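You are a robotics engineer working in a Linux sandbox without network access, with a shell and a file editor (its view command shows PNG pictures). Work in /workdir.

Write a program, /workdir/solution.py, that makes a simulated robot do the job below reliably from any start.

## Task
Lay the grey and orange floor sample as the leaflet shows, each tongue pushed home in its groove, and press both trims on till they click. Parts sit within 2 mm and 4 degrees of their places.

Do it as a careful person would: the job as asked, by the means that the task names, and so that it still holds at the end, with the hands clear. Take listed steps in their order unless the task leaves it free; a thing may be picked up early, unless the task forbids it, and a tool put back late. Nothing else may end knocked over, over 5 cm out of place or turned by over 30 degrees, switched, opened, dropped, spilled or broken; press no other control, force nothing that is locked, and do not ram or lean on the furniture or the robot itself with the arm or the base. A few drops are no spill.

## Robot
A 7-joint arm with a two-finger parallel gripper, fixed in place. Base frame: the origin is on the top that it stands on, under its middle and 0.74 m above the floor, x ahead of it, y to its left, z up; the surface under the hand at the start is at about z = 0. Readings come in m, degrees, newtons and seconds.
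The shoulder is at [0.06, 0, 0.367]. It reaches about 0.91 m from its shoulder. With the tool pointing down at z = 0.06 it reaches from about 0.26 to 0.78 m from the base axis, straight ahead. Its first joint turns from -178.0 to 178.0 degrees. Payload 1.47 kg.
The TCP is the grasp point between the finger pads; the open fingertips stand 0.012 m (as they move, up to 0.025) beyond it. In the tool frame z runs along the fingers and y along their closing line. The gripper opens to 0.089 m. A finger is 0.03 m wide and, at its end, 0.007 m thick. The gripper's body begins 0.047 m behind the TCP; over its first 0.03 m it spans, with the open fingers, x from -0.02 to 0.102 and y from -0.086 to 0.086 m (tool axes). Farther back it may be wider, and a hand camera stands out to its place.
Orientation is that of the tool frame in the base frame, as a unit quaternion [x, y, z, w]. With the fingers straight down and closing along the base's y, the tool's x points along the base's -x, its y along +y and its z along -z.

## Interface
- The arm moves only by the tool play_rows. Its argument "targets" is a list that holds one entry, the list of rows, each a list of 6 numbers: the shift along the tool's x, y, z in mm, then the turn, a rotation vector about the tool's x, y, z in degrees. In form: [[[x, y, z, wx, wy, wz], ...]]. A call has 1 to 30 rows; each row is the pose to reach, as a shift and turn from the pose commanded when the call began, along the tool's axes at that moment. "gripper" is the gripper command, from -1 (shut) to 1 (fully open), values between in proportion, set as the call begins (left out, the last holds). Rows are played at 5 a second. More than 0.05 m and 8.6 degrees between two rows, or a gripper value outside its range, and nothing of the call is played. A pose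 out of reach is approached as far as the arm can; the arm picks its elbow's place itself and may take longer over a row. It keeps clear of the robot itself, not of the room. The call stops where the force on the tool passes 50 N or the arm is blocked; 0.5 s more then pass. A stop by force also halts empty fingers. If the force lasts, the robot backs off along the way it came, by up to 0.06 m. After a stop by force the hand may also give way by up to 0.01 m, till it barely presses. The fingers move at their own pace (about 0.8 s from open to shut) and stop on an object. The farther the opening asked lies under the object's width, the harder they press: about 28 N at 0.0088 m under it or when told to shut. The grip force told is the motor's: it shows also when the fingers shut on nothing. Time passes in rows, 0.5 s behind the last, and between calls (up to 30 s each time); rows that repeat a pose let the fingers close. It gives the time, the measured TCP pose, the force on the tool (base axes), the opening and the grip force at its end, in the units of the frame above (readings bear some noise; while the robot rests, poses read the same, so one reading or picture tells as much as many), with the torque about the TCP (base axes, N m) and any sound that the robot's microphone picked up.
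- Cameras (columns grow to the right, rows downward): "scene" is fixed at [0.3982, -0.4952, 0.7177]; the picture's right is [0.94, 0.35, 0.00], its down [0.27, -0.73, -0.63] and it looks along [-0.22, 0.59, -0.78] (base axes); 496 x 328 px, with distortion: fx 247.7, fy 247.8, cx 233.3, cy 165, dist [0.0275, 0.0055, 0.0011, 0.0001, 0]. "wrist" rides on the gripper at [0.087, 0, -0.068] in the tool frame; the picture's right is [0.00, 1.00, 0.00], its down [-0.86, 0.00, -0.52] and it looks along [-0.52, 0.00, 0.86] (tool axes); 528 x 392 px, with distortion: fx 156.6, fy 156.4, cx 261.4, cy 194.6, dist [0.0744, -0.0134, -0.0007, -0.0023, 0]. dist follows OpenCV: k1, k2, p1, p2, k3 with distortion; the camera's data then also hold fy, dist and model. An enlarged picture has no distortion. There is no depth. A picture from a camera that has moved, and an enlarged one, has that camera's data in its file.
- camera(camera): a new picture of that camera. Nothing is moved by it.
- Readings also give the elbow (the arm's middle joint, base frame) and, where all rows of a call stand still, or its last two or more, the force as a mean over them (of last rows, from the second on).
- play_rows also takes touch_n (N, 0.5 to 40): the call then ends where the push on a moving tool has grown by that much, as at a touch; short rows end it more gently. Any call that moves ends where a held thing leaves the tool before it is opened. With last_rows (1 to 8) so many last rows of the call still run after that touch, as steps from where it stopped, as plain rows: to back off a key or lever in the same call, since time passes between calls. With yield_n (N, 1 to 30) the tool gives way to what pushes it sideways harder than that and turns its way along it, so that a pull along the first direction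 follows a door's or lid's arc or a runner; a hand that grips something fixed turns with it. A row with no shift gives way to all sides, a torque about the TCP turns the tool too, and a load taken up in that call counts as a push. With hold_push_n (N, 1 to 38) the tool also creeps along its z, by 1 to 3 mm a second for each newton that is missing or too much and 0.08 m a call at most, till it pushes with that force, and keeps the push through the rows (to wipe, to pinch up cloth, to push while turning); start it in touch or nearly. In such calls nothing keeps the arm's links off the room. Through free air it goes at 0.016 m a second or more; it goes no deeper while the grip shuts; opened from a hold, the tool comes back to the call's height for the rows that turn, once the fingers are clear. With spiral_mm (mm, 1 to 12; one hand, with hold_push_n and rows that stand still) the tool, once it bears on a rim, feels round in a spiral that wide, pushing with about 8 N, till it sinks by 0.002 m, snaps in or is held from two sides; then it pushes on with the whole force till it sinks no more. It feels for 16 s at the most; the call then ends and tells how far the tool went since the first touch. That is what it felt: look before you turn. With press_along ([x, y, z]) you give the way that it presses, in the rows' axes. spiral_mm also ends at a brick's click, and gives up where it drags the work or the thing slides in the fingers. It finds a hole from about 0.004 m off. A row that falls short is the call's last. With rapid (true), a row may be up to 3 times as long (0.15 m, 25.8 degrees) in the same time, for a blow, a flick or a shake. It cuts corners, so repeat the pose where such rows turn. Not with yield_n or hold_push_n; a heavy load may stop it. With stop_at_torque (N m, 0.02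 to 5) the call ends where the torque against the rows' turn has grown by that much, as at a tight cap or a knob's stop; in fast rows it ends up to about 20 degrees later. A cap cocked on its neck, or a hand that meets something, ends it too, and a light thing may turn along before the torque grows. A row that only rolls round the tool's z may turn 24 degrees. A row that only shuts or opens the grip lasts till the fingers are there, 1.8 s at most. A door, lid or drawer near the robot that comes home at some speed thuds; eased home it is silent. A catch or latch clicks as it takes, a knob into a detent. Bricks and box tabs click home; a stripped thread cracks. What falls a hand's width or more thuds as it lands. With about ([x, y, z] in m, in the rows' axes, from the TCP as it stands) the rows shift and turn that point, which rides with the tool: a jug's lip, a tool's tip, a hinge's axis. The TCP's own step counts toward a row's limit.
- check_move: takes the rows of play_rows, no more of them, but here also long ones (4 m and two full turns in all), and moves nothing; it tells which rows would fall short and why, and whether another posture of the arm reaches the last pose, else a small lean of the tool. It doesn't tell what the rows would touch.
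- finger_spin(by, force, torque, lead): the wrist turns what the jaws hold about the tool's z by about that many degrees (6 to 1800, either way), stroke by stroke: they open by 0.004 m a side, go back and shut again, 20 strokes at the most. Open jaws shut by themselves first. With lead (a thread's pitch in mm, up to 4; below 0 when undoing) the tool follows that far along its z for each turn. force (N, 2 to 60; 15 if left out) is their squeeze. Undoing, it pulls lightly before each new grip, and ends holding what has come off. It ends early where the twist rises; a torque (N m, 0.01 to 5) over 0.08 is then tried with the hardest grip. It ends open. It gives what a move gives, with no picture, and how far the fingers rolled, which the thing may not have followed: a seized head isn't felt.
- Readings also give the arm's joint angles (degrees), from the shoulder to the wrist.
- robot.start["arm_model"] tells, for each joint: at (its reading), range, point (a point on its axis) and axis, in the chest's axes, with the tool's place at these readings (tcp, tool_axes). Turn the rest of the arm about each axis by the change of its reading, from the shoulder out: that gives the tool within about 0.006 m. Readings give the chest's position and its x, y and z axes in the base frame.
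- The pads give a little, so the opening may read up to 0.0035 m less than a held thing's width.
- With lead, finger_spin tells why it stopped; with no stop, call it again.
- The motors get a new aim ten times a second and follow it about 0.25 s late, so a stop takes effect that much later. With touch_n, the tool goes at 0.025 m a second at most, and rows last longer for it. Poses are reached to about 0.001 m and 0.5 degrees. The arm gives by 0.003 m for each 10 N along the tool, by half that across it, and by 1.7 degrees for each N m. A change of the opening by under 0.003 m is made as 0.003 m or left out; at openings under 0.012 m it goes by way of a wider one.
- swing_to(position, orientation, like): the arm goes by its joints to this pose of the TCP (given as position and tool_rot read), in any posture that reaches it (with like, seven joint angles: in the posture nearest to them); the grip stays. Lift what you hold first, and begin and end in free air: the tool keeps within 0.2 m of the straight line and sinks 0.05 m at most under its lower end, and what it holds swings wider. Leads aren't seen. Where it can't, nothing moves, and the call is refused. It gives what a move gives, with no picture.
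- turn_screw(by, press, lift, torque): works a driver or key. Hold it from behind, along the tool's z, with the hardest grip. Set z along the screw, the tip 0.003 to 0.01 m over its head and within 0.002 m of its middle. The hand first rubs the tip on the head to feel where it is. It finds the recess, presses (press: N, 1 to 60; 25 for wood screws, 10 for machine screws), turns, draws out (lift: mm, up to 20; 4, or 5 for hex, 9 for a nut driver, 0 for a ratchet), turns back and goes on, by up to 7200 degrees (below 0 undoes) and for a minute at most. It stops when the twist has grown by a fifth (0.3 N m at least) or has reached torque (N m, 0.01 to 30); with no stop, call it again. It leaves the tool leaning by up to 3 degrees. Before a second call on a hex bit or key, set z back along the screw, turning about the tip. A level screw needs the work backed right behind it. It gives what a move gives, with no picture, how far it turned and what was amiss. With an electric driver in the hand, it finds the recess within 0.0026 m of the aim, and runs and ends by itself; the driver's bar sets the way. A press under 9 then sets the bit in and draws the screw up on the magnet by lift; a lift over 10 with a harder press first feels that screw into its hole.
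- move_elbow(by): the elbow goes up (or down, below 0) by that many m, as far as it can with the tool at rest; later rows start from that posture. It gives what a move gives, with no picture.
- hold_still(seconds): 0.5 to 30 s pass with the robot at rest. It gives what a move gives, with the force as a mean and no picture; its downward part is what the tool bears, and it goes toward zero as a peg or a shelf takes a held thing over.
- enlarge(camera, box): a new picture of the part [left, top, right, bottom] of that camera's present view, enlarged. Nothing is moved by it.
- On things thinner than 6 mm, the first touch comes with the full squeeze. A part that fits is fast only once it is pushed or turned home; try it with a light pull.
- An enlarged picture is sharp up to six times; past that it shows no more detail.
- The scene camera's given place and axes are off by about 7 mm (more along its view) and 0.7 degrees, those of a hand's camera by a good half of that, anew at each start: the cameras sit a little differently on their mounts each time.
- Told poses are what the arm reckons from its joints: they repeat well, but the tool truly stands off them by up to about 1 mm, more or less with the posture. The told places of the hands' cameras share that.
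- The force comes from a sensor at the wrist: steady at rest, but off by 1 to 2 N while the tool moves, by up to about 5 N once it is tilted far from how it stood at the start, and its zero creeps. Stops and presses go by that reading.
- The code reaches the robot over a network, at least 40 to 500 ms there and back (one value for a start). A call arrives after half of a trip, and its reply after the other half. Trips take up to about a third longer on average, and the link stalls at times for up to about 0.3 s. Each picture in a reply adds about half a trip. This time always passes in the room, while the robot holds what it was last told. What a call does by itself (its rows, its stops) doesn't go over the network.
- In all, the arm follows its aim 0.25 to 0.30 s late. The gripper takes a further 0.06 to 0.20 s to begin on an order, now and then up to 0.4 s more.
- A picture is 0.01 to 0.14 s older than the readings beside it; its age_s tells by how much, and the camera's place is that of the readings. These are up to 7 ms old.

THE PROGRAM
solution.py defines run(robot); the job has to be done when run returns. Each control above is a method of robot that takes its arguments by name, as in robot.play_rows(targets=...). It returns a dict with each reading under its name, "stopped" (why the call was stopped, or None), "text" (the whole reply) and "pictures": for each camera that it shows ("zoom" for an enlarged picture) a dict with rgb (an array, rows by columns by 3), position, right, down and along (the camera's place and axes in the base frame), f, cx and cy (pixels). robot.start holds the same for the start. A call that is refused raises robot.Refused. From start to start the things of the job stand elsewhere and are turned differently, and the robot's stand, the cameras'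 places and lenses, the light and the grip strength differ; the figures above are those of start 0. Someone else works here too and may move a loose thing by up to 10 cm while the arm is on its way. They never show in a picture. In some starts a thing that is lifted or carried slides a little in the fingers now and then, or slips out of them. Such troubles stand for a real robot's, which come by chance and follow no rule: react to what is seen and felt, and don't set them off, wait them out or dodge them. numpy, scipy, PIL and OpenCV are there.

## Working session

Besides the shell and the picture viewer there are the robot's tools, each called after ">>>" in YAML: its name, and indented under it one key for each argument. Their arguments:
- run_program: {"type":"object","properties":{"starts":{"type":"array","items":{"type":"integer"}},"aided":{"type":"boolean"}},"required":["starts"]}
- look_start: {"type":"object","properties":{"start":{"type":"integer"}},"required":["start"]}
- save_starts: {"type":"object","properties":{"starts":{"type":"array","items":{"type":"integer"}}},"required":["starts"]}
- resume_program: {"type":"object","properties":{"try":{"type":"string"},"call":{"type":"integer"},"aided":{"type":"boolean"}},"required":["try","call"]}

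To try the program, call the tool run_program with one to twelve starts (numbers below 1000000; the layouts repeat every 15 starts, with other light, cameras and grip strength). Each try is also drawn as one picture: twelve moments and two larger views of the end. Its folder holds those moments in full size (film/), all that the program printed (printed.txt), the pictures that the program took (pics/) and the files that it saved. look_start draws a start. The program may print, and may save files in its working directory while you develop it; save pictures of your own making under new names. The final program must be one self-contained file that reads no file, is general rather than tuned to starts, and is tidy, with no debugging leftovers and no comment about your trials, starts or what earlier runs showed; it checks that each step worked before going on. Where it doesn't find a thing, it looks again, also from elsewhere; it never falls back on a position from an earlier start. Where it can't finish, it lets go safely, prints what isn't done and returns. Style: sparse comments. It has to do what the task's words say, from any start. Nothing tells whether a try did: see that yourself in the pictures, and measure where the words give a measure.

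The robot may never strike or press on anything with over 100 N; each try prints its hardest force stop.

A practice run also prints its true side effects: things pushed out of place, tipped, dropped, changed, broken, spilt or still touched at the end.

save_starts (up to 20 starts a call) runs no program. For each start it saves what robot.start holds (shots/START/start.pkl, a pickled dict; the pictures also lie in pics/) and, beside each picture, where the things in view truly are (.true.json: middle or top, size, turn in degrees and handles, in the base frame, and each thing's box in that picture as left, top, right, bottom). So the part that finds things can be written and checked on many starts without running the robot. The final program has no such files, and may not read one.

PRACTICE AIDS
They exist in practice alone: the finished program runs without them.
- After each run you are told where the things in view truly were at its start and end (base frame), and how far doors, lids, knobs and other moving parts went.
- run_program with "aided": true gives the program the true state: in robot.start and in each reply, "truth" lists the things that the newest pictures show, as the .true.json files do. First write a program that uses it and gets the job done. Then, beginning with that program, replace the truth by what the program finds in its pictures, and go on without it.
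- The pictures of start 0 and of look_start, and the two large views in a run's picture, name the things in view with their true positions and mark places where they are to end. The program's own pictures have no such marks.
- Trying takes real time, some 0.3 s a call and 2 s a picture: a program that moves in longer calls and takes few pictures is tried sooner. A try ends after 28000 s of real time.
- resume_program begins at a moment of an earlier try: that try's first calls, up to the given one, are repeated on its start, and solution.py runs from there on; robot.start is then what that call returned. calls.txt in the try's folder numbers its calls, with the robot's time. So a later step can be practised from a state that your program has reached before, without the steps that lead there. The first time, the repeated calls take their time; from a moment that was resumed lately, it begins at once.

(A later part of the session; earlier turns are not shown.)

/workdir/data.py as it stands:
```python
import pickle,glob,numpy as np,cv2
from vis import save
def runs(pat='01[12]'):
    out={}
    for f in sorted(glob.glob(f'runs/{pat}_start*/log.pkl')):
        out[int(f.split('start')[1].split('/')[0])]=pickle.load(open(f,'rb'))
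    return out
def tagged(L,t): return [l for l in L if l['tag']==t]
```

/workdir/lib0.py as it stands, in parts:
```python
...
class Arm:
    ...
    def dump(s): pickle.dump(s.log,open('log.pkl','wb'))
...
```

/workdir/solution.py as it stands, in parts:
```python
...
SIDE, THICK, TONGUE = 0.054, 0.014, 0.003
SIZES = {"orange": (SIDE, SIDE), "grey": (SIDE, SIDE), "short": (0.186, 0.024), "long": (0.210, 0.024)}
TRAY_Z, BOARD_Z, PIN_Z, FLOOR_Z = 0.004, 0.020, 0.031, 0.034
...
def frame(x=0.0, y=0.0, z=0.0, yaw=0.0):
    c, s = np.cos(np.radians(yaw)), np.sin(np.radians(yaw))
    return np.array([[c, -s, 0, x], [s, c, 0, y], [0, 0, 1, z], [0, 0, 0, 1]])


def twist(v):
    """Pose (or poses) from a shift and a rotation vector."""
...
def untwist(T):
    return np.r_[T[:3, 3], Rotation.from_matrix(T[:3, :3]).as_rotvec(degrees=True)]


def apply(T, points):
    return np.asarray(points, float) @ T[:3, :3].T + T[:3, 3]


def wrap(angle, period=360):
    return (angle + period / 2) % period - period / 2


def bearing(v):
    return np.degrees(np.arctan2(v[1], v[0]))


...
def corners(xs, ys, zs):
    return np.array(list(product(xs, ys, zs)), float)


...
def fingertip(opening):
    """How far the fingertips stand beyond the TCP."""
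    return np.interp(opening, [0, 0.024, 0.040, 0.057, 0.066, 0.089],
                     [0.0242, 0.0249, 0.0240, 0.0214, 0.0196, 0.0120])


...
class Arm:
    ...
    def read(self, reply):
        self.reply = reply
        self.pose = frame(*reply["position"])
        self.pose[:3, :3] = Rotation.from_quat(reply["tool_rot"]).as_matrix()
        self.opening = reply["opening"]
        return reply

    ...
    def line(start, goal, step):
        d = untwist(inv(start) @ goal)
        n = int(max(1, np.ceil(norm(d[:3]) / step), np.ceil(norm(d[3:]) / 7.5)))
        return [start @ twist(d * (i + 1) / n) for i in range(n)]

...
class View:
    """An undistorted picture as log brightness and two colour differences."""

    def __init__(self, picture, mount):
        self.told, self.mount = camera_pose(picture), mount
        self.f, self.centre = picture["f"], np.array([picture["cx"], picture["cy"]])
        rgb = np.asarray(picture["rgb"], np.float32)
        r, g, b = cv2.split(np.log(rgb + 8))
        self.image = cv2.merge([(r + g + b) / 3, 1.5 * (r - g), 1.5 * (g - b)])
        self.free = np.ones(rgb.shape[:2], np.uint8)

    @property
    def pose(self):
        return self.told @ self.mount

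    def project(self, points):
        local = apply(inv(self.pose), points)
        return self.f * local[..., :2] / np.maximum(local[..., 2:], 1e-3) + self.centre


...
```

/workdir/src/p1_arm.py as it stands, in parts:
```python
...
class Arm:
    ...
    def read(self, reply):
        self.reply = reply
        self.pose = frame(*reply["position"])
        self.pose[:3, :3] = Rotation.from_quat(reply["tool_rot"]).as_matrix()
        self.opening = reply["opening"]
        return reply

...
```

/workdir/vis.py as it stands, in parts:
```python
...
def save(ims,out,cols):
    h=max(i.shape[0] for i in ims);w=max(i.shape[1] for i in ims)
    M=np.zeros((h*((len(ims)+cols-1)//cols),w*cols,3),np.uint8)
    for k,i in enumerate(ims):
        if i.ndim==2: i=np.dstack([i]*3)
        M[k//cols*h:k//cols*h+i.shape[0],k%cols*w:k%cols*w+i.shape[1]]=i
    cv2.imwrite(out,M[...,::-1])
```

View /workdir/v/a.png

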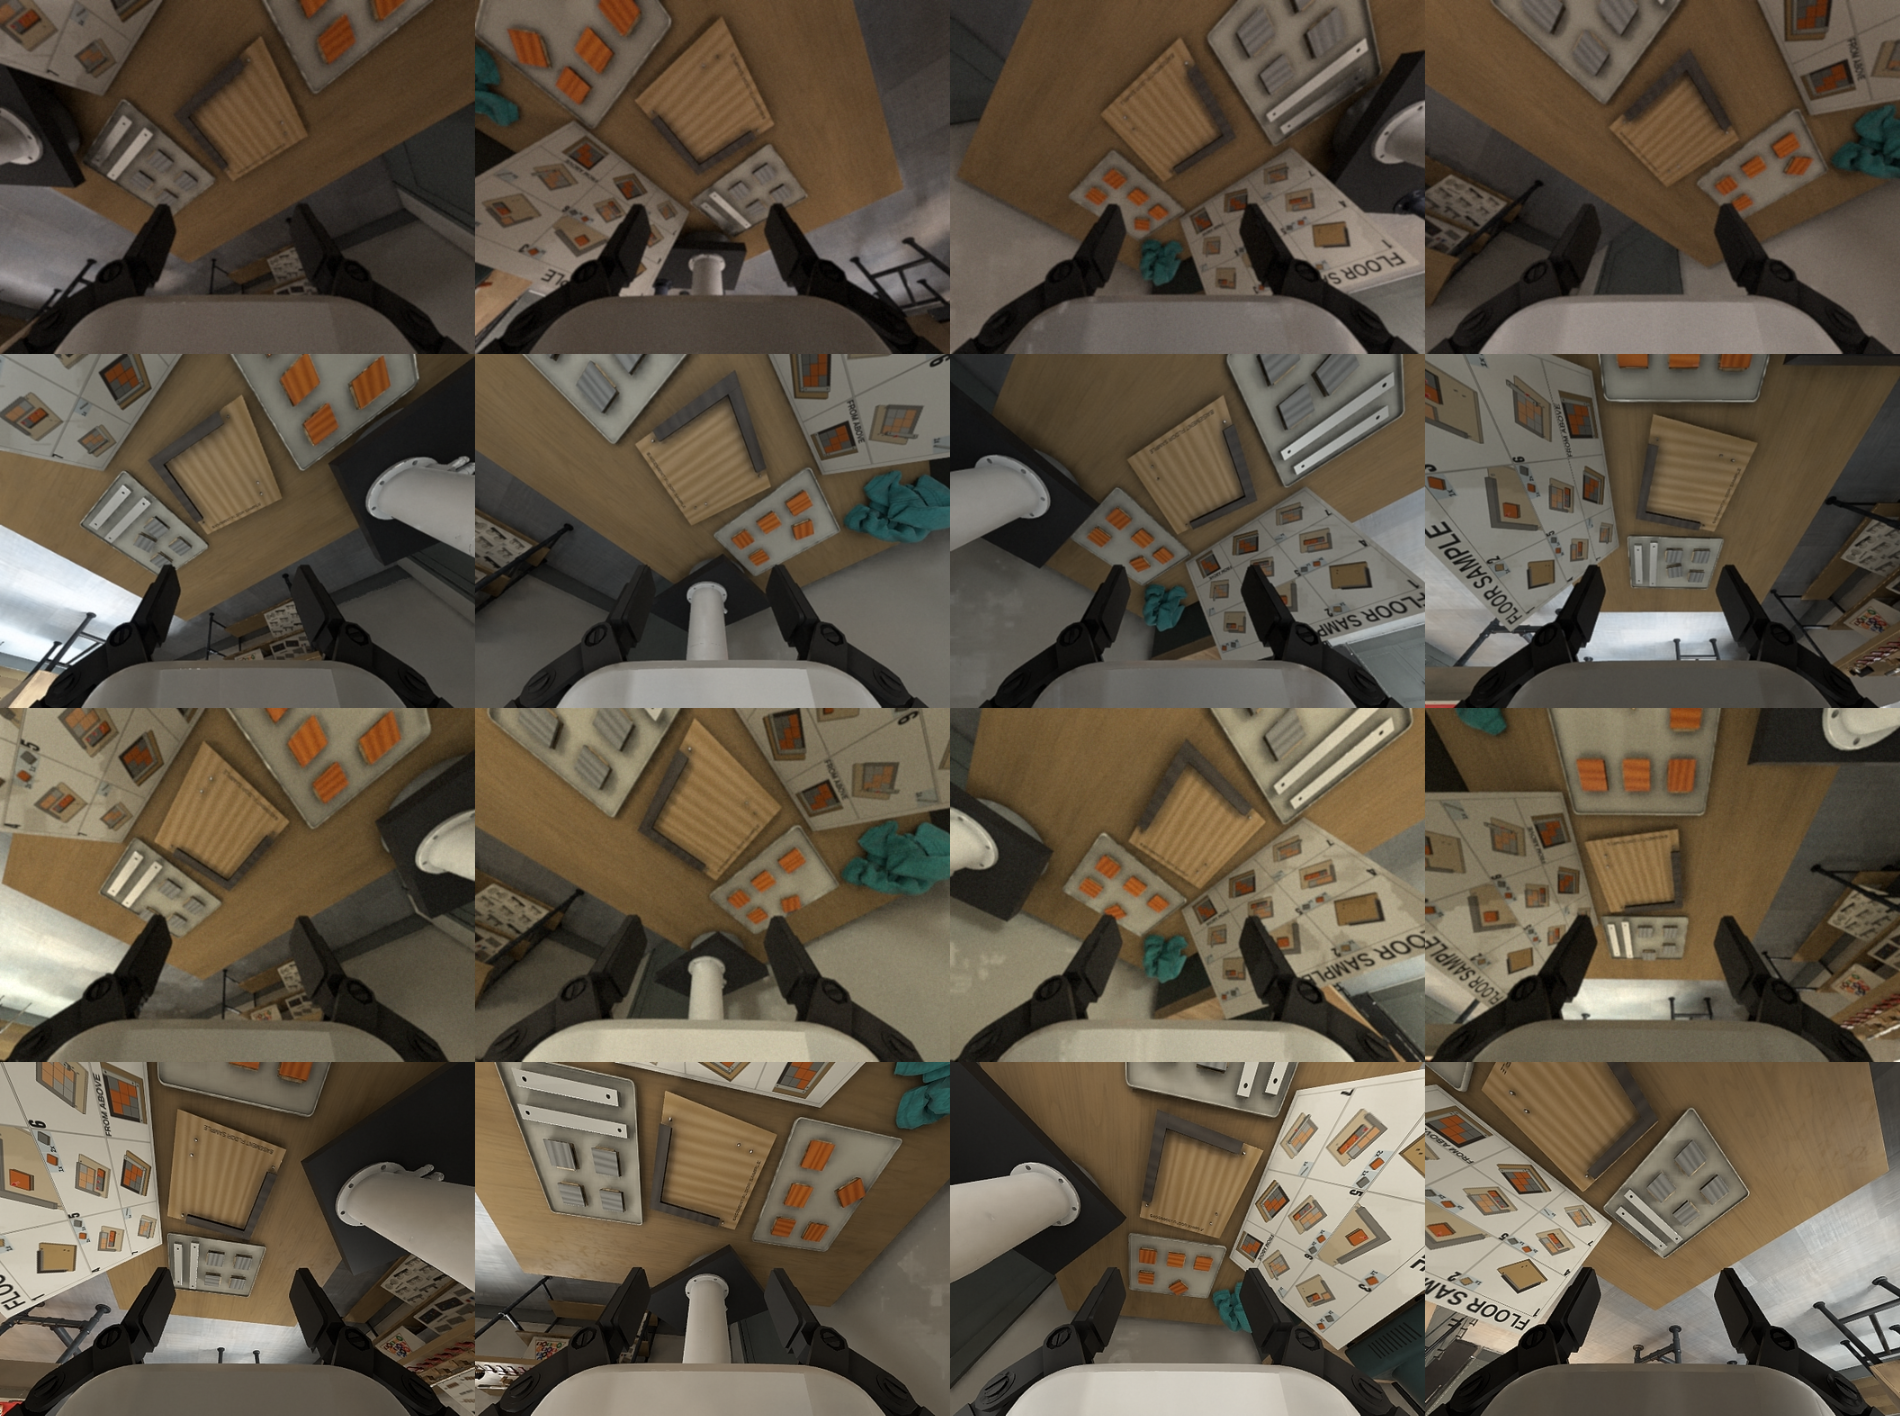

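View /workdir/v/b.png

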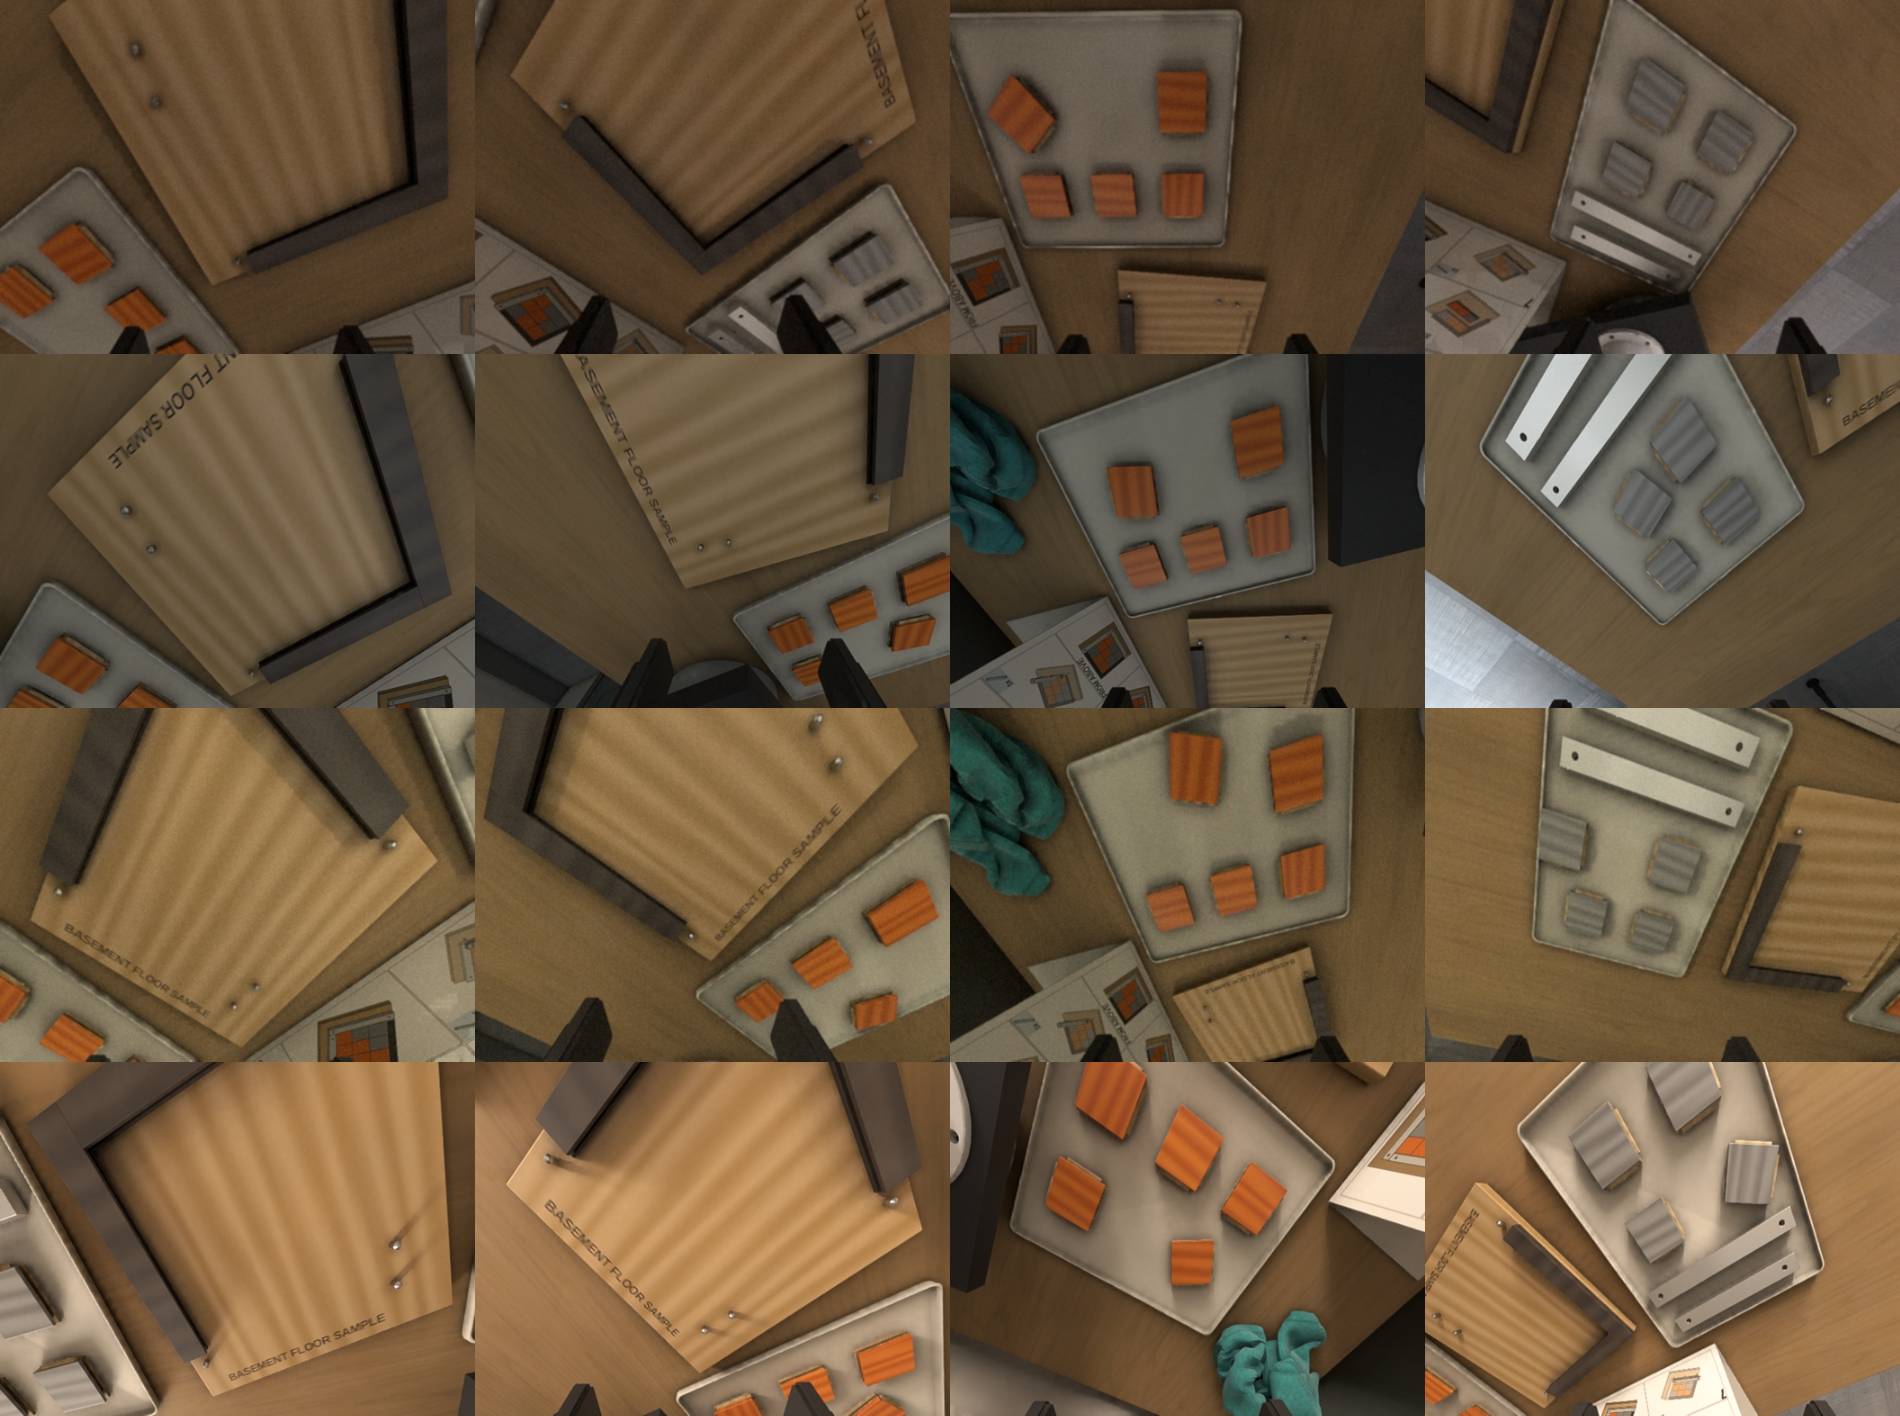

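```bash
cd /workdir/src && cat > p2_view.py <<'E'
# ---------------------------------------------------------------- pictures

def camera_pose(picture):
    T = frame(*picture["position"])
    axes = np.array([picture["right"], picture["down"], picture["along"]]).T
    T[:3, :3] = Rotation.from_matrix(axes).as_matrix()
    return T


def hand_boxes(opening):
    half, tip = opening / 2, fingertip(opening)
    boxes = [corners((-0.036, 0.036), (-0.058, 0.058), (-0.07, -0.045))]
    for s in (-1, 1):
        boxes += [corners((-0.016, 0.016), (s * (half - 0.001), s * (half + 0.009)), (tip - 0.012, tip + 0.001)),
                  corners((-0.017, 0.017), (s * (half - 0.001), s * (half + 0.02)), (-0.03, tip - 0.008)),
                  corners((-0.017, 0.017), (s * 0.01, s * 0.09), (-0.07, -0.02))]
    return boxes


class View:
    """An undistorted picture as log brightness and two colour differences."""

    def __init__(self, picture, mount):
        self.told = camera_pose(picture)
        self.pose = self.told @ mount
        self.f, self.centre = picture["f"], np.array([picture["cx"], picture["cy"]])
        r, g, b = cv2.split(np.log(np.asarray(picture["rgb"], np.float32) + 8))
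        self.image = cv2.merge([(r + g + b) / 3, 1.5 * (r - g), g - b])
        self.hidden = np.zeros(r.shape, np.uint8)
        self.layers = {}

    def pixels(self, local):
        return self.f * local[..., :2] / np.maximum(local[..., 2:], 1e-3) + self.centre

    def project(self, points):
        return self.pixels(apply(inv(self.pose), points))

    def hide(self, points):
        hull = cv2.convexHull(np.clip(self.project(points), -3e4, 3e4).astype(np.int32))
        cv2.fillConvexPoly(self.hidden, hull, 1)
        cv2.polylines(self.hidden, [hull], True, 1, 7)
        self.layers = {}

    def layer(self, blur):
        level = round(2 * np.log2(np.clip(blur, 0.7, 16)))
        if level not in self.layers:
            self.layers[level] = cv2.GaussianBlur(self.image, (0, 0), 2 ** (level / 2))
            self.layers[level][self.hidden > 0] = np.nan
        return self.layers[level]

    def sample(self, pixels, blur=1.0):
        """Picture values at these pixels; NaN where nothing is seen."""
        grid = np.clip(pixels, -9, 3000).astype(np.float32).reshape(len(pixels), -1, 2)
        values = cv2.remap(self.layer(blur), grid, None, cv2.INTER_LINEAR, borderValue=(np.nan,) * 3)
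        return values.reshape(pixels.shape[:-1] + (3,))

    def colour(self, points):
        values = self.sample(self.project(points))
        values = values[np.isfinite(values[:, 0])]
        return np.median(values, axis=0) if 3 * len(values) > len(points) else np.full(3, np.nan)

    def scale(self, point):
        """Pixels to a metre, at this point."""
        return self.f / max(apply(inv(self.pose), point)[2], 0.03)

    def steps(self, edges, poses, blur=None):
        """Colour step from outside to inside across each edge of a model, for each of its poses."""
        local = inv(self.pose) @ poses
        ends = edges["ends"].copy()
        eye, run = inv(local[0])[:3, 3] - ends[:, 0], ends[:, 1] - ends[:, 0]
        ends[..., 2] -= (edges["drop"] * (eye[:, 0] * run[:, 1] > eye[:, 1] * run[:, 0]))[:, None]
        ends = ends.reshape(-1, 3) @ local[:, :3, :3].transpose(0, 2, 1) + local[:, None, :3, 3]
        ends = self.pixels(ends).reshape(len(poses), -1, 2, 2).astype(np.float32)
        run = ends[:, :, 1] - ends[:, :, 0]
        inward = run[..., ::-1] * np.float32([1, -1]) / (norm(run, axis=-1, keepdims=True) + 1e-6)
        if blur is None:
            blur = np.clip(0.4 * np.median((ends[:, :, 0] * inward[0]).sum(axis=-1).std(axis=0)), 1, 16)
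        along = ends[:, :, :1] + np.float32([0.1, 0.3, 0.5, 0.7, 0.9])[:, None] * run[:, :, None]
        inward = inward[:, :, None] * blur
        return (self.sample(along + inward, blur) - self.sample(along - inward, blur)).mean(axis=2)

    def match(self, edges, poses, blur=None):
        """From 0 to 1, how clearly each edge shows; NaN where it is out of sight."""
        return clearness(self.steps(edges, poses, blur), edges["tone"])


def clearness(step, tone):
    """tone is the expected direction of the colour step, or zeros where any step will do."""
    size = np.where(np.any(tone, axis=-1), np.maximum((step * tone).sum(axis=-1), 0), norm(step, axis=-1))
    return size / (size + 0.15)


def edge_run(start, end, count, drop=0.0, tone=(0, 0, 0)):
    """An edge cut into pieces, its inside on the left. Seen from outside it shows lower by drop."""
    points = np.linspace(start, end, count + 1)
    edges = np.zeros(count, [("ends", float, (2, 3)), ("drop", float), ("tone", np.float32, 3)])
    edges["ends"], edges["drop"], edges["tone"] = np.stack([points[:-1], points[1:]], axis=1), drop, tone
    return edges


def part_edges(kind):
    a, b = np.array(SIZES[kind]) / 2
    c, d = a - 0.002, b - 0.002
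    count, drop = (2, 0.0035) if a == b else (4, 0.0)
    return np.concatenate([edge_run((-c, -b, 0), (c, -b, 0), count, drop), edge_run((a, -d, 0), (a, d, 0), 2, drop),
                           edge_run((c, b, 0), (-c, b, 0), count, drop), edge_run((-a, d, 0), (-a, -d, 0), 2, drop)])


def board_edges(count, bare=True):
    """The fence and the board's open sides; the fence's inner edges only while the board is bare."""
    dark, z = (-0.85, -0.2, -0.45), FLOOR_Z
    runs = [edge_run((-0.12, 0.117, z), (-0.12, -0.063, z), count, THICK, dark),
            edge_run((0.063, 0.12, z), (-0.117, 0.12, z), count, THICK, dark),
            edge_run((0.12, -0.117, BOARD_Z), (0.12, 0.117, BOARD_Z), count),
            edge_run((-0.117, -0.12, BOARD_Z), (0.117, -0.12, BOARD_Z), count)]
    if bare:
        runs += [edge_run((-0.096, -0.063, z), (-0.096, 0.09, z), count, THICK, dark),
                 edge_run((-0.09, 0.096, z), (0.063, 0.096, z), count, THICK, dark),
                 edge_run((-0.118, -0.066, z), (-0.098, -0.066, z), 1, THICK, dark),
                 edge_run((0.066, 0.098, z), (0.066, 0.118, z), 1, THICK, dark)]
    return np.concatenate(runs)


def leaflet_edges():
    """The sheet, from the middle of its foot; the first six pieces are the foot."""
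    pale, top = (0.4, -0.55, -0.7), np.array([0, 0.1525, 0.265])
    left, right = np.array([-0.21, 0, 0]), np.array([0.21, 0, 0])
    return np.concatenate([edge_run(left, right, 6, tone=pale), edge_run(right, right + 0.6 * top, 4),
                           edge_run(left + 0.6 * top, left, 4)])


def sweep(view, edges, centre, half, period, cell, count):
    """Searches the level plane through centre for a flat model; gives the likeliest poses."""
    ends = edges["ends"][..., :2]
    extent = norm(ends, axis=-1).max()
    n, pad = int(half / cell), int(extent / cell) + 2
    size, found = 2 * (n + pad) + 1, []
    lens = np.array([[view.f, 0, view.centre[0]], [0, view.f, view.centre[1]], [0, 0, 1]])
    grid = np.array([[cell, 0, -cell * (n + pad)], [0, cell, -cell * (n + pad)], [0, 0, 0], [0, 0, 1]])
    image = view.layer(0.6 * cell * view.scale(centre))
    for yaw in np.linspace(0, period, int(period / np.degrees(1.6 * cell / extent)) + 1, endpoint=False):
        plane = frame(*centre, yaw) @ grid
        top = cv2.warpPerspective(image, lens @ (inv(view.pose) @ plane)[:3], (size, size),
                                  flags=cv2.INTER_LINEAR | cv2.WARP_INVERSE_MAP, borderValue=(np.nan,) * 3)
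        slopes = [np.nan_to_num(cv2.Sobel(top, -1, i, 1 - i, ksize=1), copy=False) for i in (0, 1)]
        score = 0
        for (a, b), tone in zip(ends / cell, edges["tone"]):
            axis = int(abs(b - a).argmax())
            x, y = np.round((a + b) / 2).astype(int) + pad
            length = int(abs(b - a)[axis]) | 1
            step = cv2.blur(slopes[axis], (1, length) if axis else (length, 1))[y:y + 2 * n + 1, x:x + 2 * n + 1]
            if tone.any():
                height = np.maximum(step @ (tone * np.float32(np.sign((b - a)[axis]) * (1 - 2 * axis))), 0)
            else:
                height = np.sqrt((step * step) @ np.ones(3, np.float32))
            score = score + np.log(height / (height + 0.15) + 0.1)
        rows, cols = np.nonzero(score == cv2.dilate(score, np.ones((9, 9))))
        for i in np.argsort(-score[rows, cols])[:count]:
            found.append((score[rows[i], cols[i]], frame(*(plane @ [cols[i] + pad, rows[i] + pad, 1])[:3], yaw)))
    best = []
    for _, T in sorted(found, key=lambda f: -f[0]):
        if len(best) < count and all(norm(T[:3, 3] - B[:3, 3]) > 0.012 or
                                     abs(wrap(bearing(T[:, 0]) - bearing(B[:, 0]), period)) > 25 for B in best):
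            best.append(T)
    return best


def climb(views, edges, place, spread, rounds=14, crowd=240, pull=0.002):
    """Cross-entropy search for the numbers x with which place(view, x) lays the edges on the pictures."""
    random = np.random.default_rng(0)
    spread = np.asarray(spread, float)
    mean, cover = np.zeros(len(spread)), np.eye(len(spread))
    for _ in range(rounds):
        tries = random.multivariate_normal(mean, cover, crowd)
        tries[0] = mean
        score = np.mean([np.nan_to_num(v.match(edges, place(v, tries * spread)), nan=0.2).mean(axis=1)
                         for v in views], axis=0) - pull * (tries ** 2).sum(axis=1)
        elite = tries[np.argsort(-score)[:crowd // 8]]
        mean, cover = elite.mean(axis=0), 0.75 * np.cov(elite.T) + 0.25 * cover
    return mean * spread


def fit(views, edges, guess, spread, **effort):
    """Refines a pose; spread is the doubt along and about its own axes."""
    return guess @ twist(climb(views, edges, lambda view, x: guess @ twist(x), spread, **effort))


def support(views, edges, T, width=0.001):
    """How clearly each edge shows, as a mean over the pictures that see it."""
    seen = np.array([v.match(edges, T[None], max(1, width * v.scale(T[:3, 3])))[0] for v in views])
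    return np.nansum(seen, axis=0) / np.maximum(np.isfinite(seen).sum(axis=0), 1)


def flat(shift, turn, lift=0.0):
    return [shift, shift, lift, 0, 0, turn]


def find_board(views, centre, half):
    """The likeliest pose of the bare board in each picture, with its merit."""
    edges, found = board_edges(3), []
    for view in views:
        for T in sweep(view, edges, (*centre[:2], 0.028), half, 360, 0.005, 3):
            T = fit([view], edges, frame(z=-0.028) @ T, flat(0.005, 2, 0.004), rounds=8)
            found.append((np.exp(np.log(support([view], edges, T, 0.003) + 0.1).mean()) - 0.1, T))
    return max(found, key=lambda f: f[0])


def calibrate(views, board):
    """Finds the board's pose and the wrist camera's true place on its mount together."""
    edges = board_edges(4)
    mount = np.eye(4)
    for k in (1, 0.25):
        def place(view, x):
            seat = inv(view.told @ mount @ twist(x[:, :6]))
            return view.pose @ seat @ board @ twist(x[:, 6:])
        spread = k * np.array([0.003, 0.003, 0.005, 0.5, 0.5, 0.5, *flat(0.005, 1.2)])
        x = climb(views, edges, place, spread, rounds=24, crowd=320, pull=0.0005 * k)
        mount, board = mount @ twist(x[:6]), board @ twist(x[6:])
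    return mount, board


def find_leaflet(views, board):
    """The likeliest pose of the leaflet's foot, with its merit."""
    edges, found = leaflet_edges(), []
    for view in views:
        for T in sweep(view, edges[:6], board[:3, 3], 0.42, 360, 0.007, 12):
            if apply(inv(T), board[:3, 3])[1] < -0.1:
                T = fit(views, edges, T, [0.025, 0.005, 0, 0, 0, 1.5], rounds=7, crowd=120)
                found.append((np.exp(np.log(support(views, edges, T, 0.003) + 0.1).mean()) - 0.1, T))
    return max(found, key=lambda f: f[0], default=(0, None))


E
cd .. && cat > build.sh <<'E'
#!/bin/bash
cd /workdir; cat src/p*.py > sol.py; cat sol.py $1 > solution.py; python -c "import solution"
E
chmod +x build.sh; ./build.sh gather.py
cat >> data.py <<'E'
import sol as S
np.set_printoptions(precision=2,suppress=True,linewidth=200)
def mk(l,mount=np.eye(4)):
    v=S.View(l['pic'],mount if l['cam']=='wrist' else np.eye(4))
    if l['cam']=='wrist':
        for b in S.hand_boxes(l['opening']): v.hide(S.apply(l['tool'],b))
    return v
def true(T,name):
    return [S.frame(*t['centre'][:2],0,t['yaw']) for t in T if name in t['name'] and 'tray' not in t['name'] and 'yaw' in t]
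def err(A,B):
    d=S.untwist(np.linalg.inv(A)@B); return d*[1000,1000,1000,1,1,1]
def draw(l,v,edges,T,col=(0,255,0),im=None,k=1):
    im=cv2.resize(l['pic']['rgb'],None,fx=k,fy=k,interpolation=cv2.INTER_CUBIC) if im is None else im
    for e in (v.project(S.apply(T,edges['ends']))+.5)*k-.5:
        cv2.line(im,*[tuple(int(x) for x in np.clip(p*16,-1e6,1e6)) for p in e],col,1,cv2.LINE_AA,4)
    return im
E
cat > t5.py <<'E'
from data import *
import time
for s,(L,T) in runs().items():
    B=true(T,'board')[0]; out=[]
    t=time.time()
    for l in L[:2]:
        m,P=S.find_board([mk(l)],(.4,0),.62); out+=[round(m,2),err(B,P)[[0,1,2,5]].round()]
    t1=time.time()
    l=tagged(L,'highboard')[0]
    m,P=S.find_board([mk(l)],B[:3,3],.1)
    m2,F=S.find_leaflet([mk(l) for l in tagged(L,'high')],P)
    lf=true(T,'leaflet')
    print(s,*out,'|',round(m,2),err(B,P)[[0,1,2,5]].round(),'| leaf',round(m2,2),err(lf[0]@S.frame(0,-.0965),F)[[0,1,5]].round() if lf else F[:2,3],round(t1-t,1),round(time.time()-t1,1))
E
python t5.py
```

```text
16 0.51 [ 1. -7.  1. -1.] 0.48 [ 7.  2. -4. -1.] | 0.59 [-1. -3. -1. -1.] | leaf 0.75 [-1.  1.  1.] 4.4 2.1
18 0.51 [ 1. -3. -2. -0.] 0.69 [-0. -0.  6. -1.] | 0.58 [-2. -2. -2. -0.] | leaf 0.65 [-0.  1.  1.] 4.3 2.0
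15 0.42 [ 2.  4. -3.  0.] 0.65 [-3.  0.  2. -0.] | 0.57 [ 5. -0.  0.  0.] | leaf 0.43 [ 0.6  -0.12] 4.7 2.1
17 0.52 [ 0.  4. -5. -0.] 0.65 [-6.  9.  1. -1.] | 0.42 [16. -0. -7. -1.] | leaf 0.63 [ 3.  1. -0.] 4.8 2.1
19 0.28 [ 413. -265.    6.  -73.] 0.66 [-5. -2. 13. -0.] | 0.67 [-0.  3. -2. -0.] | leaf 0.49 [ 2.  2. -1.] 5.0 2.5
24 0.49 [-0. -3.  3. -1.] 0.65 [ 5. -7.  1. -1.] | 0.65 [ 1. -2.  3. -0.] | leaf 0.61 [-2.  2. -0.] 4.8 2.2
25 0.33 [ -69.  272.    0. -172.] 0.6 [ -4. -17.  -6.  -0.] | 0.57 [-3.  0. -1.  0.] | leaf 0.41 [ 2.  0. -0.] 4.7 2.2
27 0.29 [ 4. -5.  0.  1.] 0.64 [-5.  9.  8.  0.] | 0.63 [ 3. -5. -5.  1.] | leaf 0.59 [-1. -1.  0.] 4.4 1.7
29 0.49 [-3. -2. -1.  1.] 0.47 [ -57. -298.    3.   91.] | 0.39 [ 0. -5. -3.  1.] | leaf 0.61 [-0.  0. -0.] 4.6 2.1
7 0.43 [-3.  2.  2. -0.] 0.48 [-11.  -1.  -9.   0.] | 0.45 [-3.  0.  2. -0.] | leaf 0.56 [-0.  3.  0.] 4.6 2.2
8 0.6 [-5. -1. -2. -1.] 0.66 [-3. -5.  2. -0.] | 0.6 [-2. -4. -2. -1.] | leaf 0.54 [ 5.  0. -1.] 4.2 1.7
```

```bash
cd /workdir && cat > t6.py <<'E'
from data import *
R=runs(); ims=[]
for s,k,c,h in((17,3,None,.1),(29,3,None,.1),(7,3,None,.1),(29,1,(.4,0),.62),(27,0,(.4,0),.62),(7,1,(.4,0),.62)):
    L,T=R[s]; B=true(T,'board')[0]; l=L[k]; v=mk(l)
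    m,P=S.find_board([v],B[:3,3] if c is None else c,h)
    print(s,S.support([v],S.board_edges(3),P,.003))
    ims.append(draw(l,v,S.board_edges(3),P,k=1.2))
save(ims,'v/a.png',3)
E
python t6.py
```

```text
17 [0.72 0.78 0.78 0.   0.12 0.1  0.54 0.68 0.74 0.61 0.64 0.61 0.37 0.29 0.16 0.54 0.56 0.55 0.61 0.36]
29 [0.36 0.36 0.43 0.   0.   0.   0.54 0.58 0.63 0.63 0.63 0.56 0.63 0.61 0.58 0.66 0.67 0.63 0.53 0.5 ]
7 [0.   0.   0.   0.59 0.56 0.56 0.59 0.61 0.6  0.64 0.63 0.62 0.66 0.66 0.65 0.78 0.78 0.76 0.6  0.57]
29 [0.7  0.63 0.57 0.73 0.74 0.64 0.83 0.81 0.76 0.47 0.56 0.55 0.17 0.   0.37 0.76 0.76 0.76 0.09 0.12]
27 [0.54 0.5  0.57 0.   0.   0.34 0.56 0.62 0.   0.78 0.78 0.76 0.6  0.59 0.36 0.77 0.   0.   0.72 0.  ]
7 [0.   0.18 0.41 0.65 0.64 0.36 0.63 0.65 0.63 0.73 0.74 0.74 0.67 0.62 0.   0.77 0.79 0.78 0.75 0.61]
```

View /workdir/v/a.png

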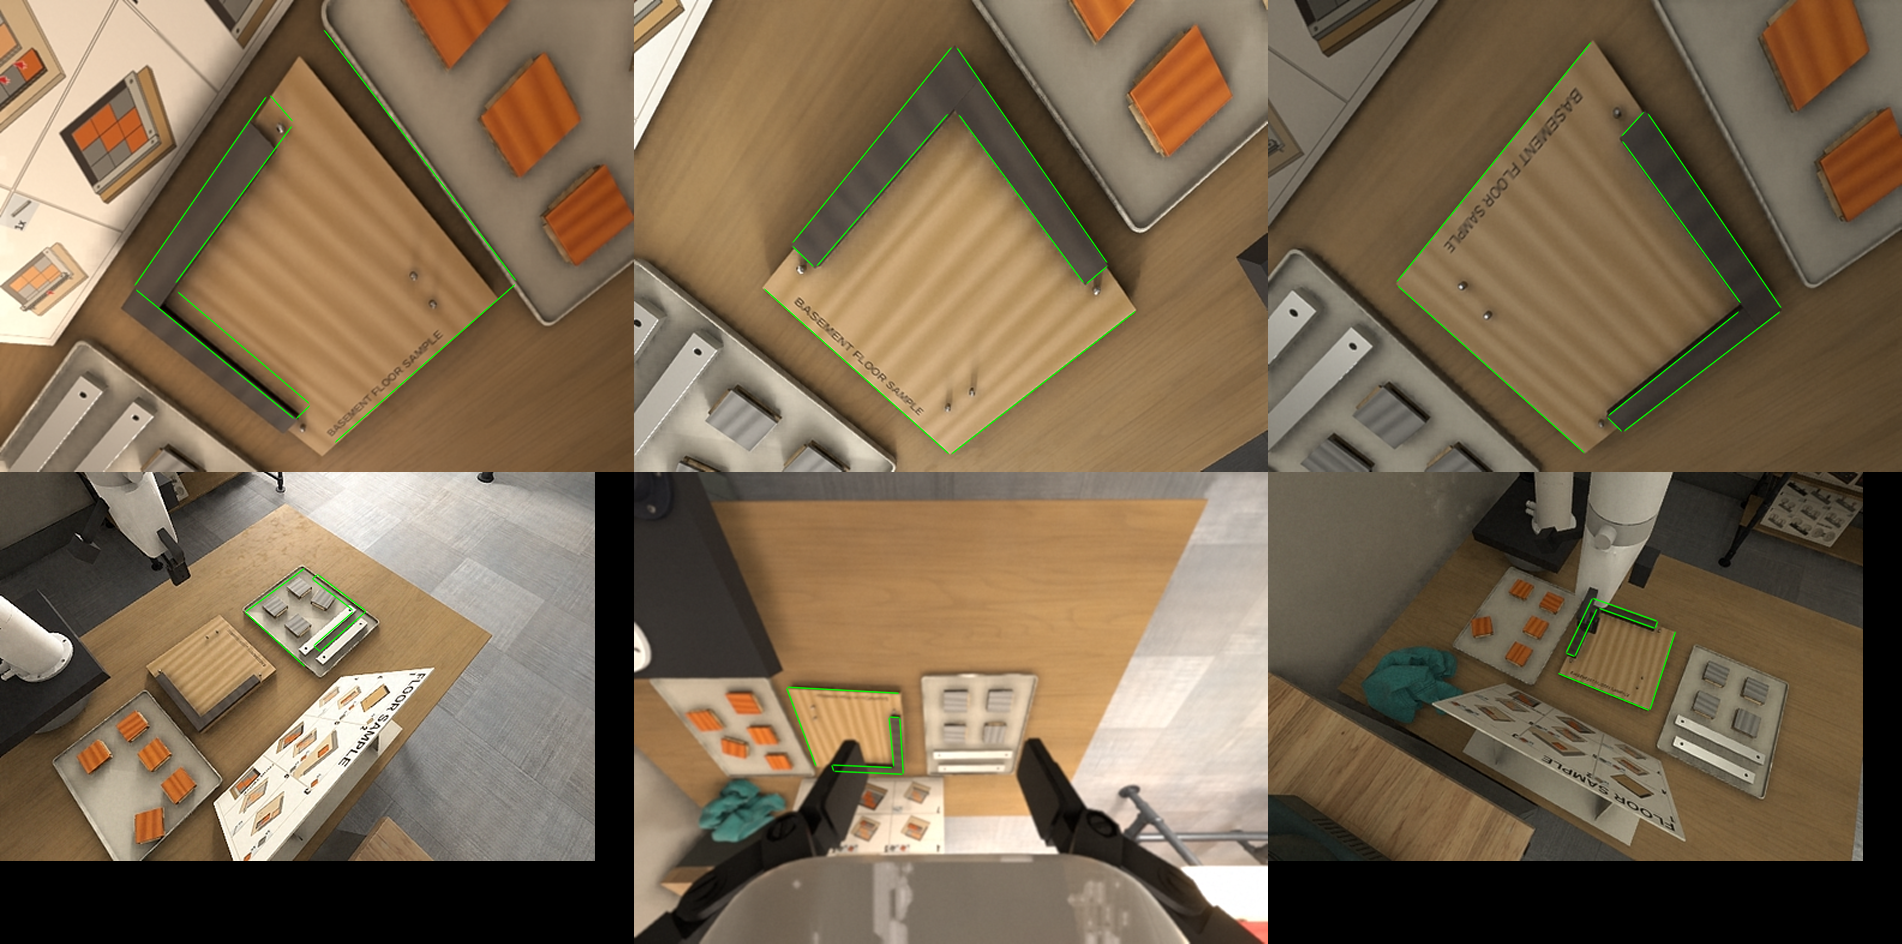

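```bash
cd /workdir && python - <<'E'
p='src/p2_view.py'; s=open(p).read()
s=s.replace('''    dark, z = (-0.85, -0.2, -0.45), FLOOR_Z
    runs = [edge_run((-0.12, 0.117, z), (-0.12, -0.063, z), count, THICK, dark),
            edge_run((0.063, 0.12, z), (-0.117, 0.12, z), count, THICK, dark),
            edge_run((0.12, -0.117, BOARD_Z), (0.12, 0.117, BOARD_Z), count),
            edge_run((-0.117, -0.12, BOARD_Z), (0.117, -0.12, BOARD_Z), count)]''','''    dark, grey, light, z = (-0.75, -0.35, -0.55), (0, -0.6, -0.8), (1, 0, 0), FLOOR_Z
    runs = [edge_run((-0.12, 0.117, z), (-0.12, -0.063, z), count, THICK, grey),
            edge_run((0.063, 0.12, z), (-0.117, 0.12, z), count, THICK, grey),
            edge_run((0.12, -0.117, BOARD_Z), (0.12, 0.117, BOARD_Z), count, 0, light),
            edge_run((-0.117, -0.12, BOARD_Z), (0.117, -0.12, BOARD_Z), count, 0, light)]''')
s=s.replace('''def find_board(views, centre, half):
    """The likeliest pose of the bare board in each picture, with its merit."""
    edges, found = board_edges(3), []
    for view in views:
        for T in sweep(view, edges, (*centre[:2], 0.028), half, 360, 0.005, 3):
            T = fit([view], edges, frame(z=-0.028) @ T, flat(0.005, 2, 0.004), rounds=8)
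            found.append((np.exp(np.log(support([view], edges, T, 0.003) + 0.1).mean()) - 0.1, T))
    return max(found, key=lambda f: f[0])
''','''def merit(views, edges, T, width=0.001):
    return np.exp(np.log(support(views, edges, T, width) + 0.1).mean()) - 0.1


def board_colours(view, board):
    """Colours of the board's wood and of its fence."""
    run = np.linspace(-0.055, 0.055, 12)
    wood = np.vstack([corners(run, [-0.113], [BOARD_Z]), corners([0.108], run, [BOARD_Z])])
    fence = np.vstack([corners([-0.108], run, [FLOOR_Z]), corners(run, [0.108], [FLOOR_Z])])
    return view.colour(apply(board, wood)), view.colour(apply(board, fence))


def find_board(view, centre, half, bare=True):
    """The likeliest pose of the board, with its merit."""
    edges, found = board_edges(3, bare), []
    for T in sweep(view, edges, (*centre[:2], 0.026), half, 360, 0.005, 6):
        T = fit([view], edges, frame(z=-0.026) @ T, flat(0.005, 2, 0.004), rounds=8)
        wood, fence = board_colours(view, T)
        if (wood - fence > [0.1, 0.08, 0.1]).all():
            found.append((merit([view], edges, T, 0.003), T))
    return max(found, key=lambda f: f[0], default=(0, None))
''')
s=s.replace("found.append((np.exp(np.log(support(views, edges, T, 0.003) + 0.1).mean()) - 0.1, T))","found.append((merit(views, edges, T, 0.003), T))")
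open(p,'w').write(s)
E
./build.sh gather.py; cat > t5.py <<'E'
from data import *
import time
for s,(L,T) in runs().items():
    B=true(T,'board')[0]; out=[]
    t=time.time()
    for l in L[:2]:
        m,P=S.find_board(mk(l),(.4,0),.62); out+=[round(m,2),P is not None and err(B,P)[[0,1,2,5]].round()]
    t1=time.time()
    hb=[S.find_board(mk(l),B[:3,3],.1) for l in tagged(L,'highboard')]
    P=hb[0][1].copy(); P[2,3]=0
    V=[mk(l) for l in tagged(L,'highboard')+tagged(L,'lowboard')]
    t2=time.time(); M,C=S.calibrate(V,P); t3=time.time()
    V=[mk(l,M) for l in tagged(L,'highboard')+tagged(L,'lowboard')]
    E=S.board_edges(4)
    e=np.array([err(C,S.fit([v],E,C,S.flat(.002,.5,.001))) for v in V])
    print(s,*out,'|',[round(float(h[0]),2) for h in hb],err(B,C)[[0,1,5]],'mount',err(np.eye(4),M),'merit',round(S.merit(V,E,C),2),'rms',np.sqrt((e**2).mean(0))[[0,1,2,5]],round(t3-t2,1))
    w,f=S.board_colours(V[0],C); print('      wood',w,'fence',f)
    pickle.dump((M,C),open(f'v/cal{s}.pkl','wb'))
E
python t5.py
```

```text
16 0.48 [-2. -7.  2. -0.] 0.56 [ 5.  3. -2. -0.] | [0.61, 0.56, 0.58] [-0.23 -0.76 -0.52] mount [-1.63  2.41  1.06  0.12  0.16  0.42] merit 0.59 rms [0.29 0.5  0.18 0.09] 2.0
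      wood [4.81 0.43 0.46] fence [4.3  0.27 0.17]
18 0.53 [ 1. -3. -2. -0.] 0.57 [ 9.  1. -0. -1.] | [0.6, 0.63, 0.61] [-0.   -0.08 -0.41] mount [-0.25  1.32 -1.97  0.39  0.1   0.11] merit 0.59 rms [0.23 0.22 0.24 0.05] 1.9
      wood [4.38 0.41 0.4 ] fence [3.85 0.23 0.13]
15 0.49 [ 2.  4. -3.  0.] 0.57 [-4. -7. -2.  0.] | [0.61, 0.63, 0.62] [ 0.16 -0.16  0.21] mount [-1.03  1.76 -0.11 -0.06 -0.4  -0.2 ] merit 0.58 rms [0.08 0.15 0.04 0.  ] 0.8
      wood [4.9  0.22 0.24] fence [4.23 0.07 0.01]
17 0.6 [ 0.  5. -5. -0.] 0.42 [-7. 11. -0. -1.] | [0.56, 0.56, 0.61] [-0.46  0.19 -0.06] mount [-0.53 -0.24 -6.43  0.08  0.44  0.1 ] merit 0.59 rms [0.28 0.15 0.25 0.08] 1.9
      wood [4.78 0.42 0.41] fence [4.4  0.24 0.15]
19 0.25 [ 4.  1. -2. -0.] 0.57 [-7. -4.  9. -0.] | [0.67, 0.61, 0.62] [-0.03  0.06 -0.08] mount [-0.27 -1.22 -3.55 -0.16  0.35  0.12] merit 0.61 rms [0.13 0.12 0.23 0.06] 1.9
      wood [4.82 0.28 0.37] fence [4.29 0.11 0.13]
24 0.6 [ 0. -2.  2. -0.] 0.63 [ 4. -5. -1. -1.] | [0.64, 0.62, 0.6] [ 0.74  0.7  -0.08] mount [ 1.41 -0.94  2.84 -0.13 -0.23 -0.42] merit 0.58 rms [0.12 0.1  0.21 0.02] 2.4
      wood [4.66 0.34 0.45] fence [4.11 0.17 0.2 ]
25 0.22 [-2.  2. -2. -0.] 0.65 [-4.  1. -7.  0.] | [0.67, 0.65, 0.6] [-0.78  0.67  1.64] mount [ 1.17  0.6  -1.59  0.24  0.16 -1.56] merit 0.61 rms [0.3  0.72 0.36 0.17] 1.9
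      wood [4.71 0.32 0.4 ] fence [4.22 0.14 0.12]
27 0.27 [ 3. -4. -1.  1.] 0.57 [-1.  8.  3.  0.] | [0.63, 0.59, 0.62] [ 1.35 -0.97  0.3 ] mount [-0.56  4.34 -2.8   0.15  0.3   0.56] merit 0.57 rms [0.42 0.93 0.29 0.14] 1.9
      wood [5.04 0.39 0.43] fence [4.6  0.23 0.15]
29 0.59 [-3. -4. -3.  1.] 0.58 [-6. -0. -5. -0.] | [0.59, 0.6, 0.63] [-0.35 -0.51  0.21] mount [ 0.96 -4.75 -6.49 -0.57  0.09  0.55] merit 0.59 rms [0.19 0.1  0.28 0.04] 1.9
      wood [5.05 0.29 0.33] fence [4.4  0.16 0.11]
7 0.58 [-3.  2.  2. -0.] 0.43 [-11.  -1.  -8.   0.] | [0.62, 0.63, 0.61] [-1.04 -0.15 -0.21] mount [-1.48 -2.4   2.05 -0.28 -0.14  0.08] merit 0.59 rms [0.16 0.17 0.16 0.06] 1.8
      wood [4.73 0.29 0.33] fence [4.08 0.13 0.1 ]
8 0.58 [-5. -1. -3. -1.] 0.57 [ -4. -10.  -1.   0.] | [0.61, 0.59, 0.65] [-0.67  0.88 -0.33] mount [-3.95 -4.93 -4.22 -0.28  0.37 -0.01] merit 0.61 rms [0.16 0.17 0.2  0.07] 2.0
      wood [4.5  0.27 0.33] fence [4.1  0.07 0.05]
```

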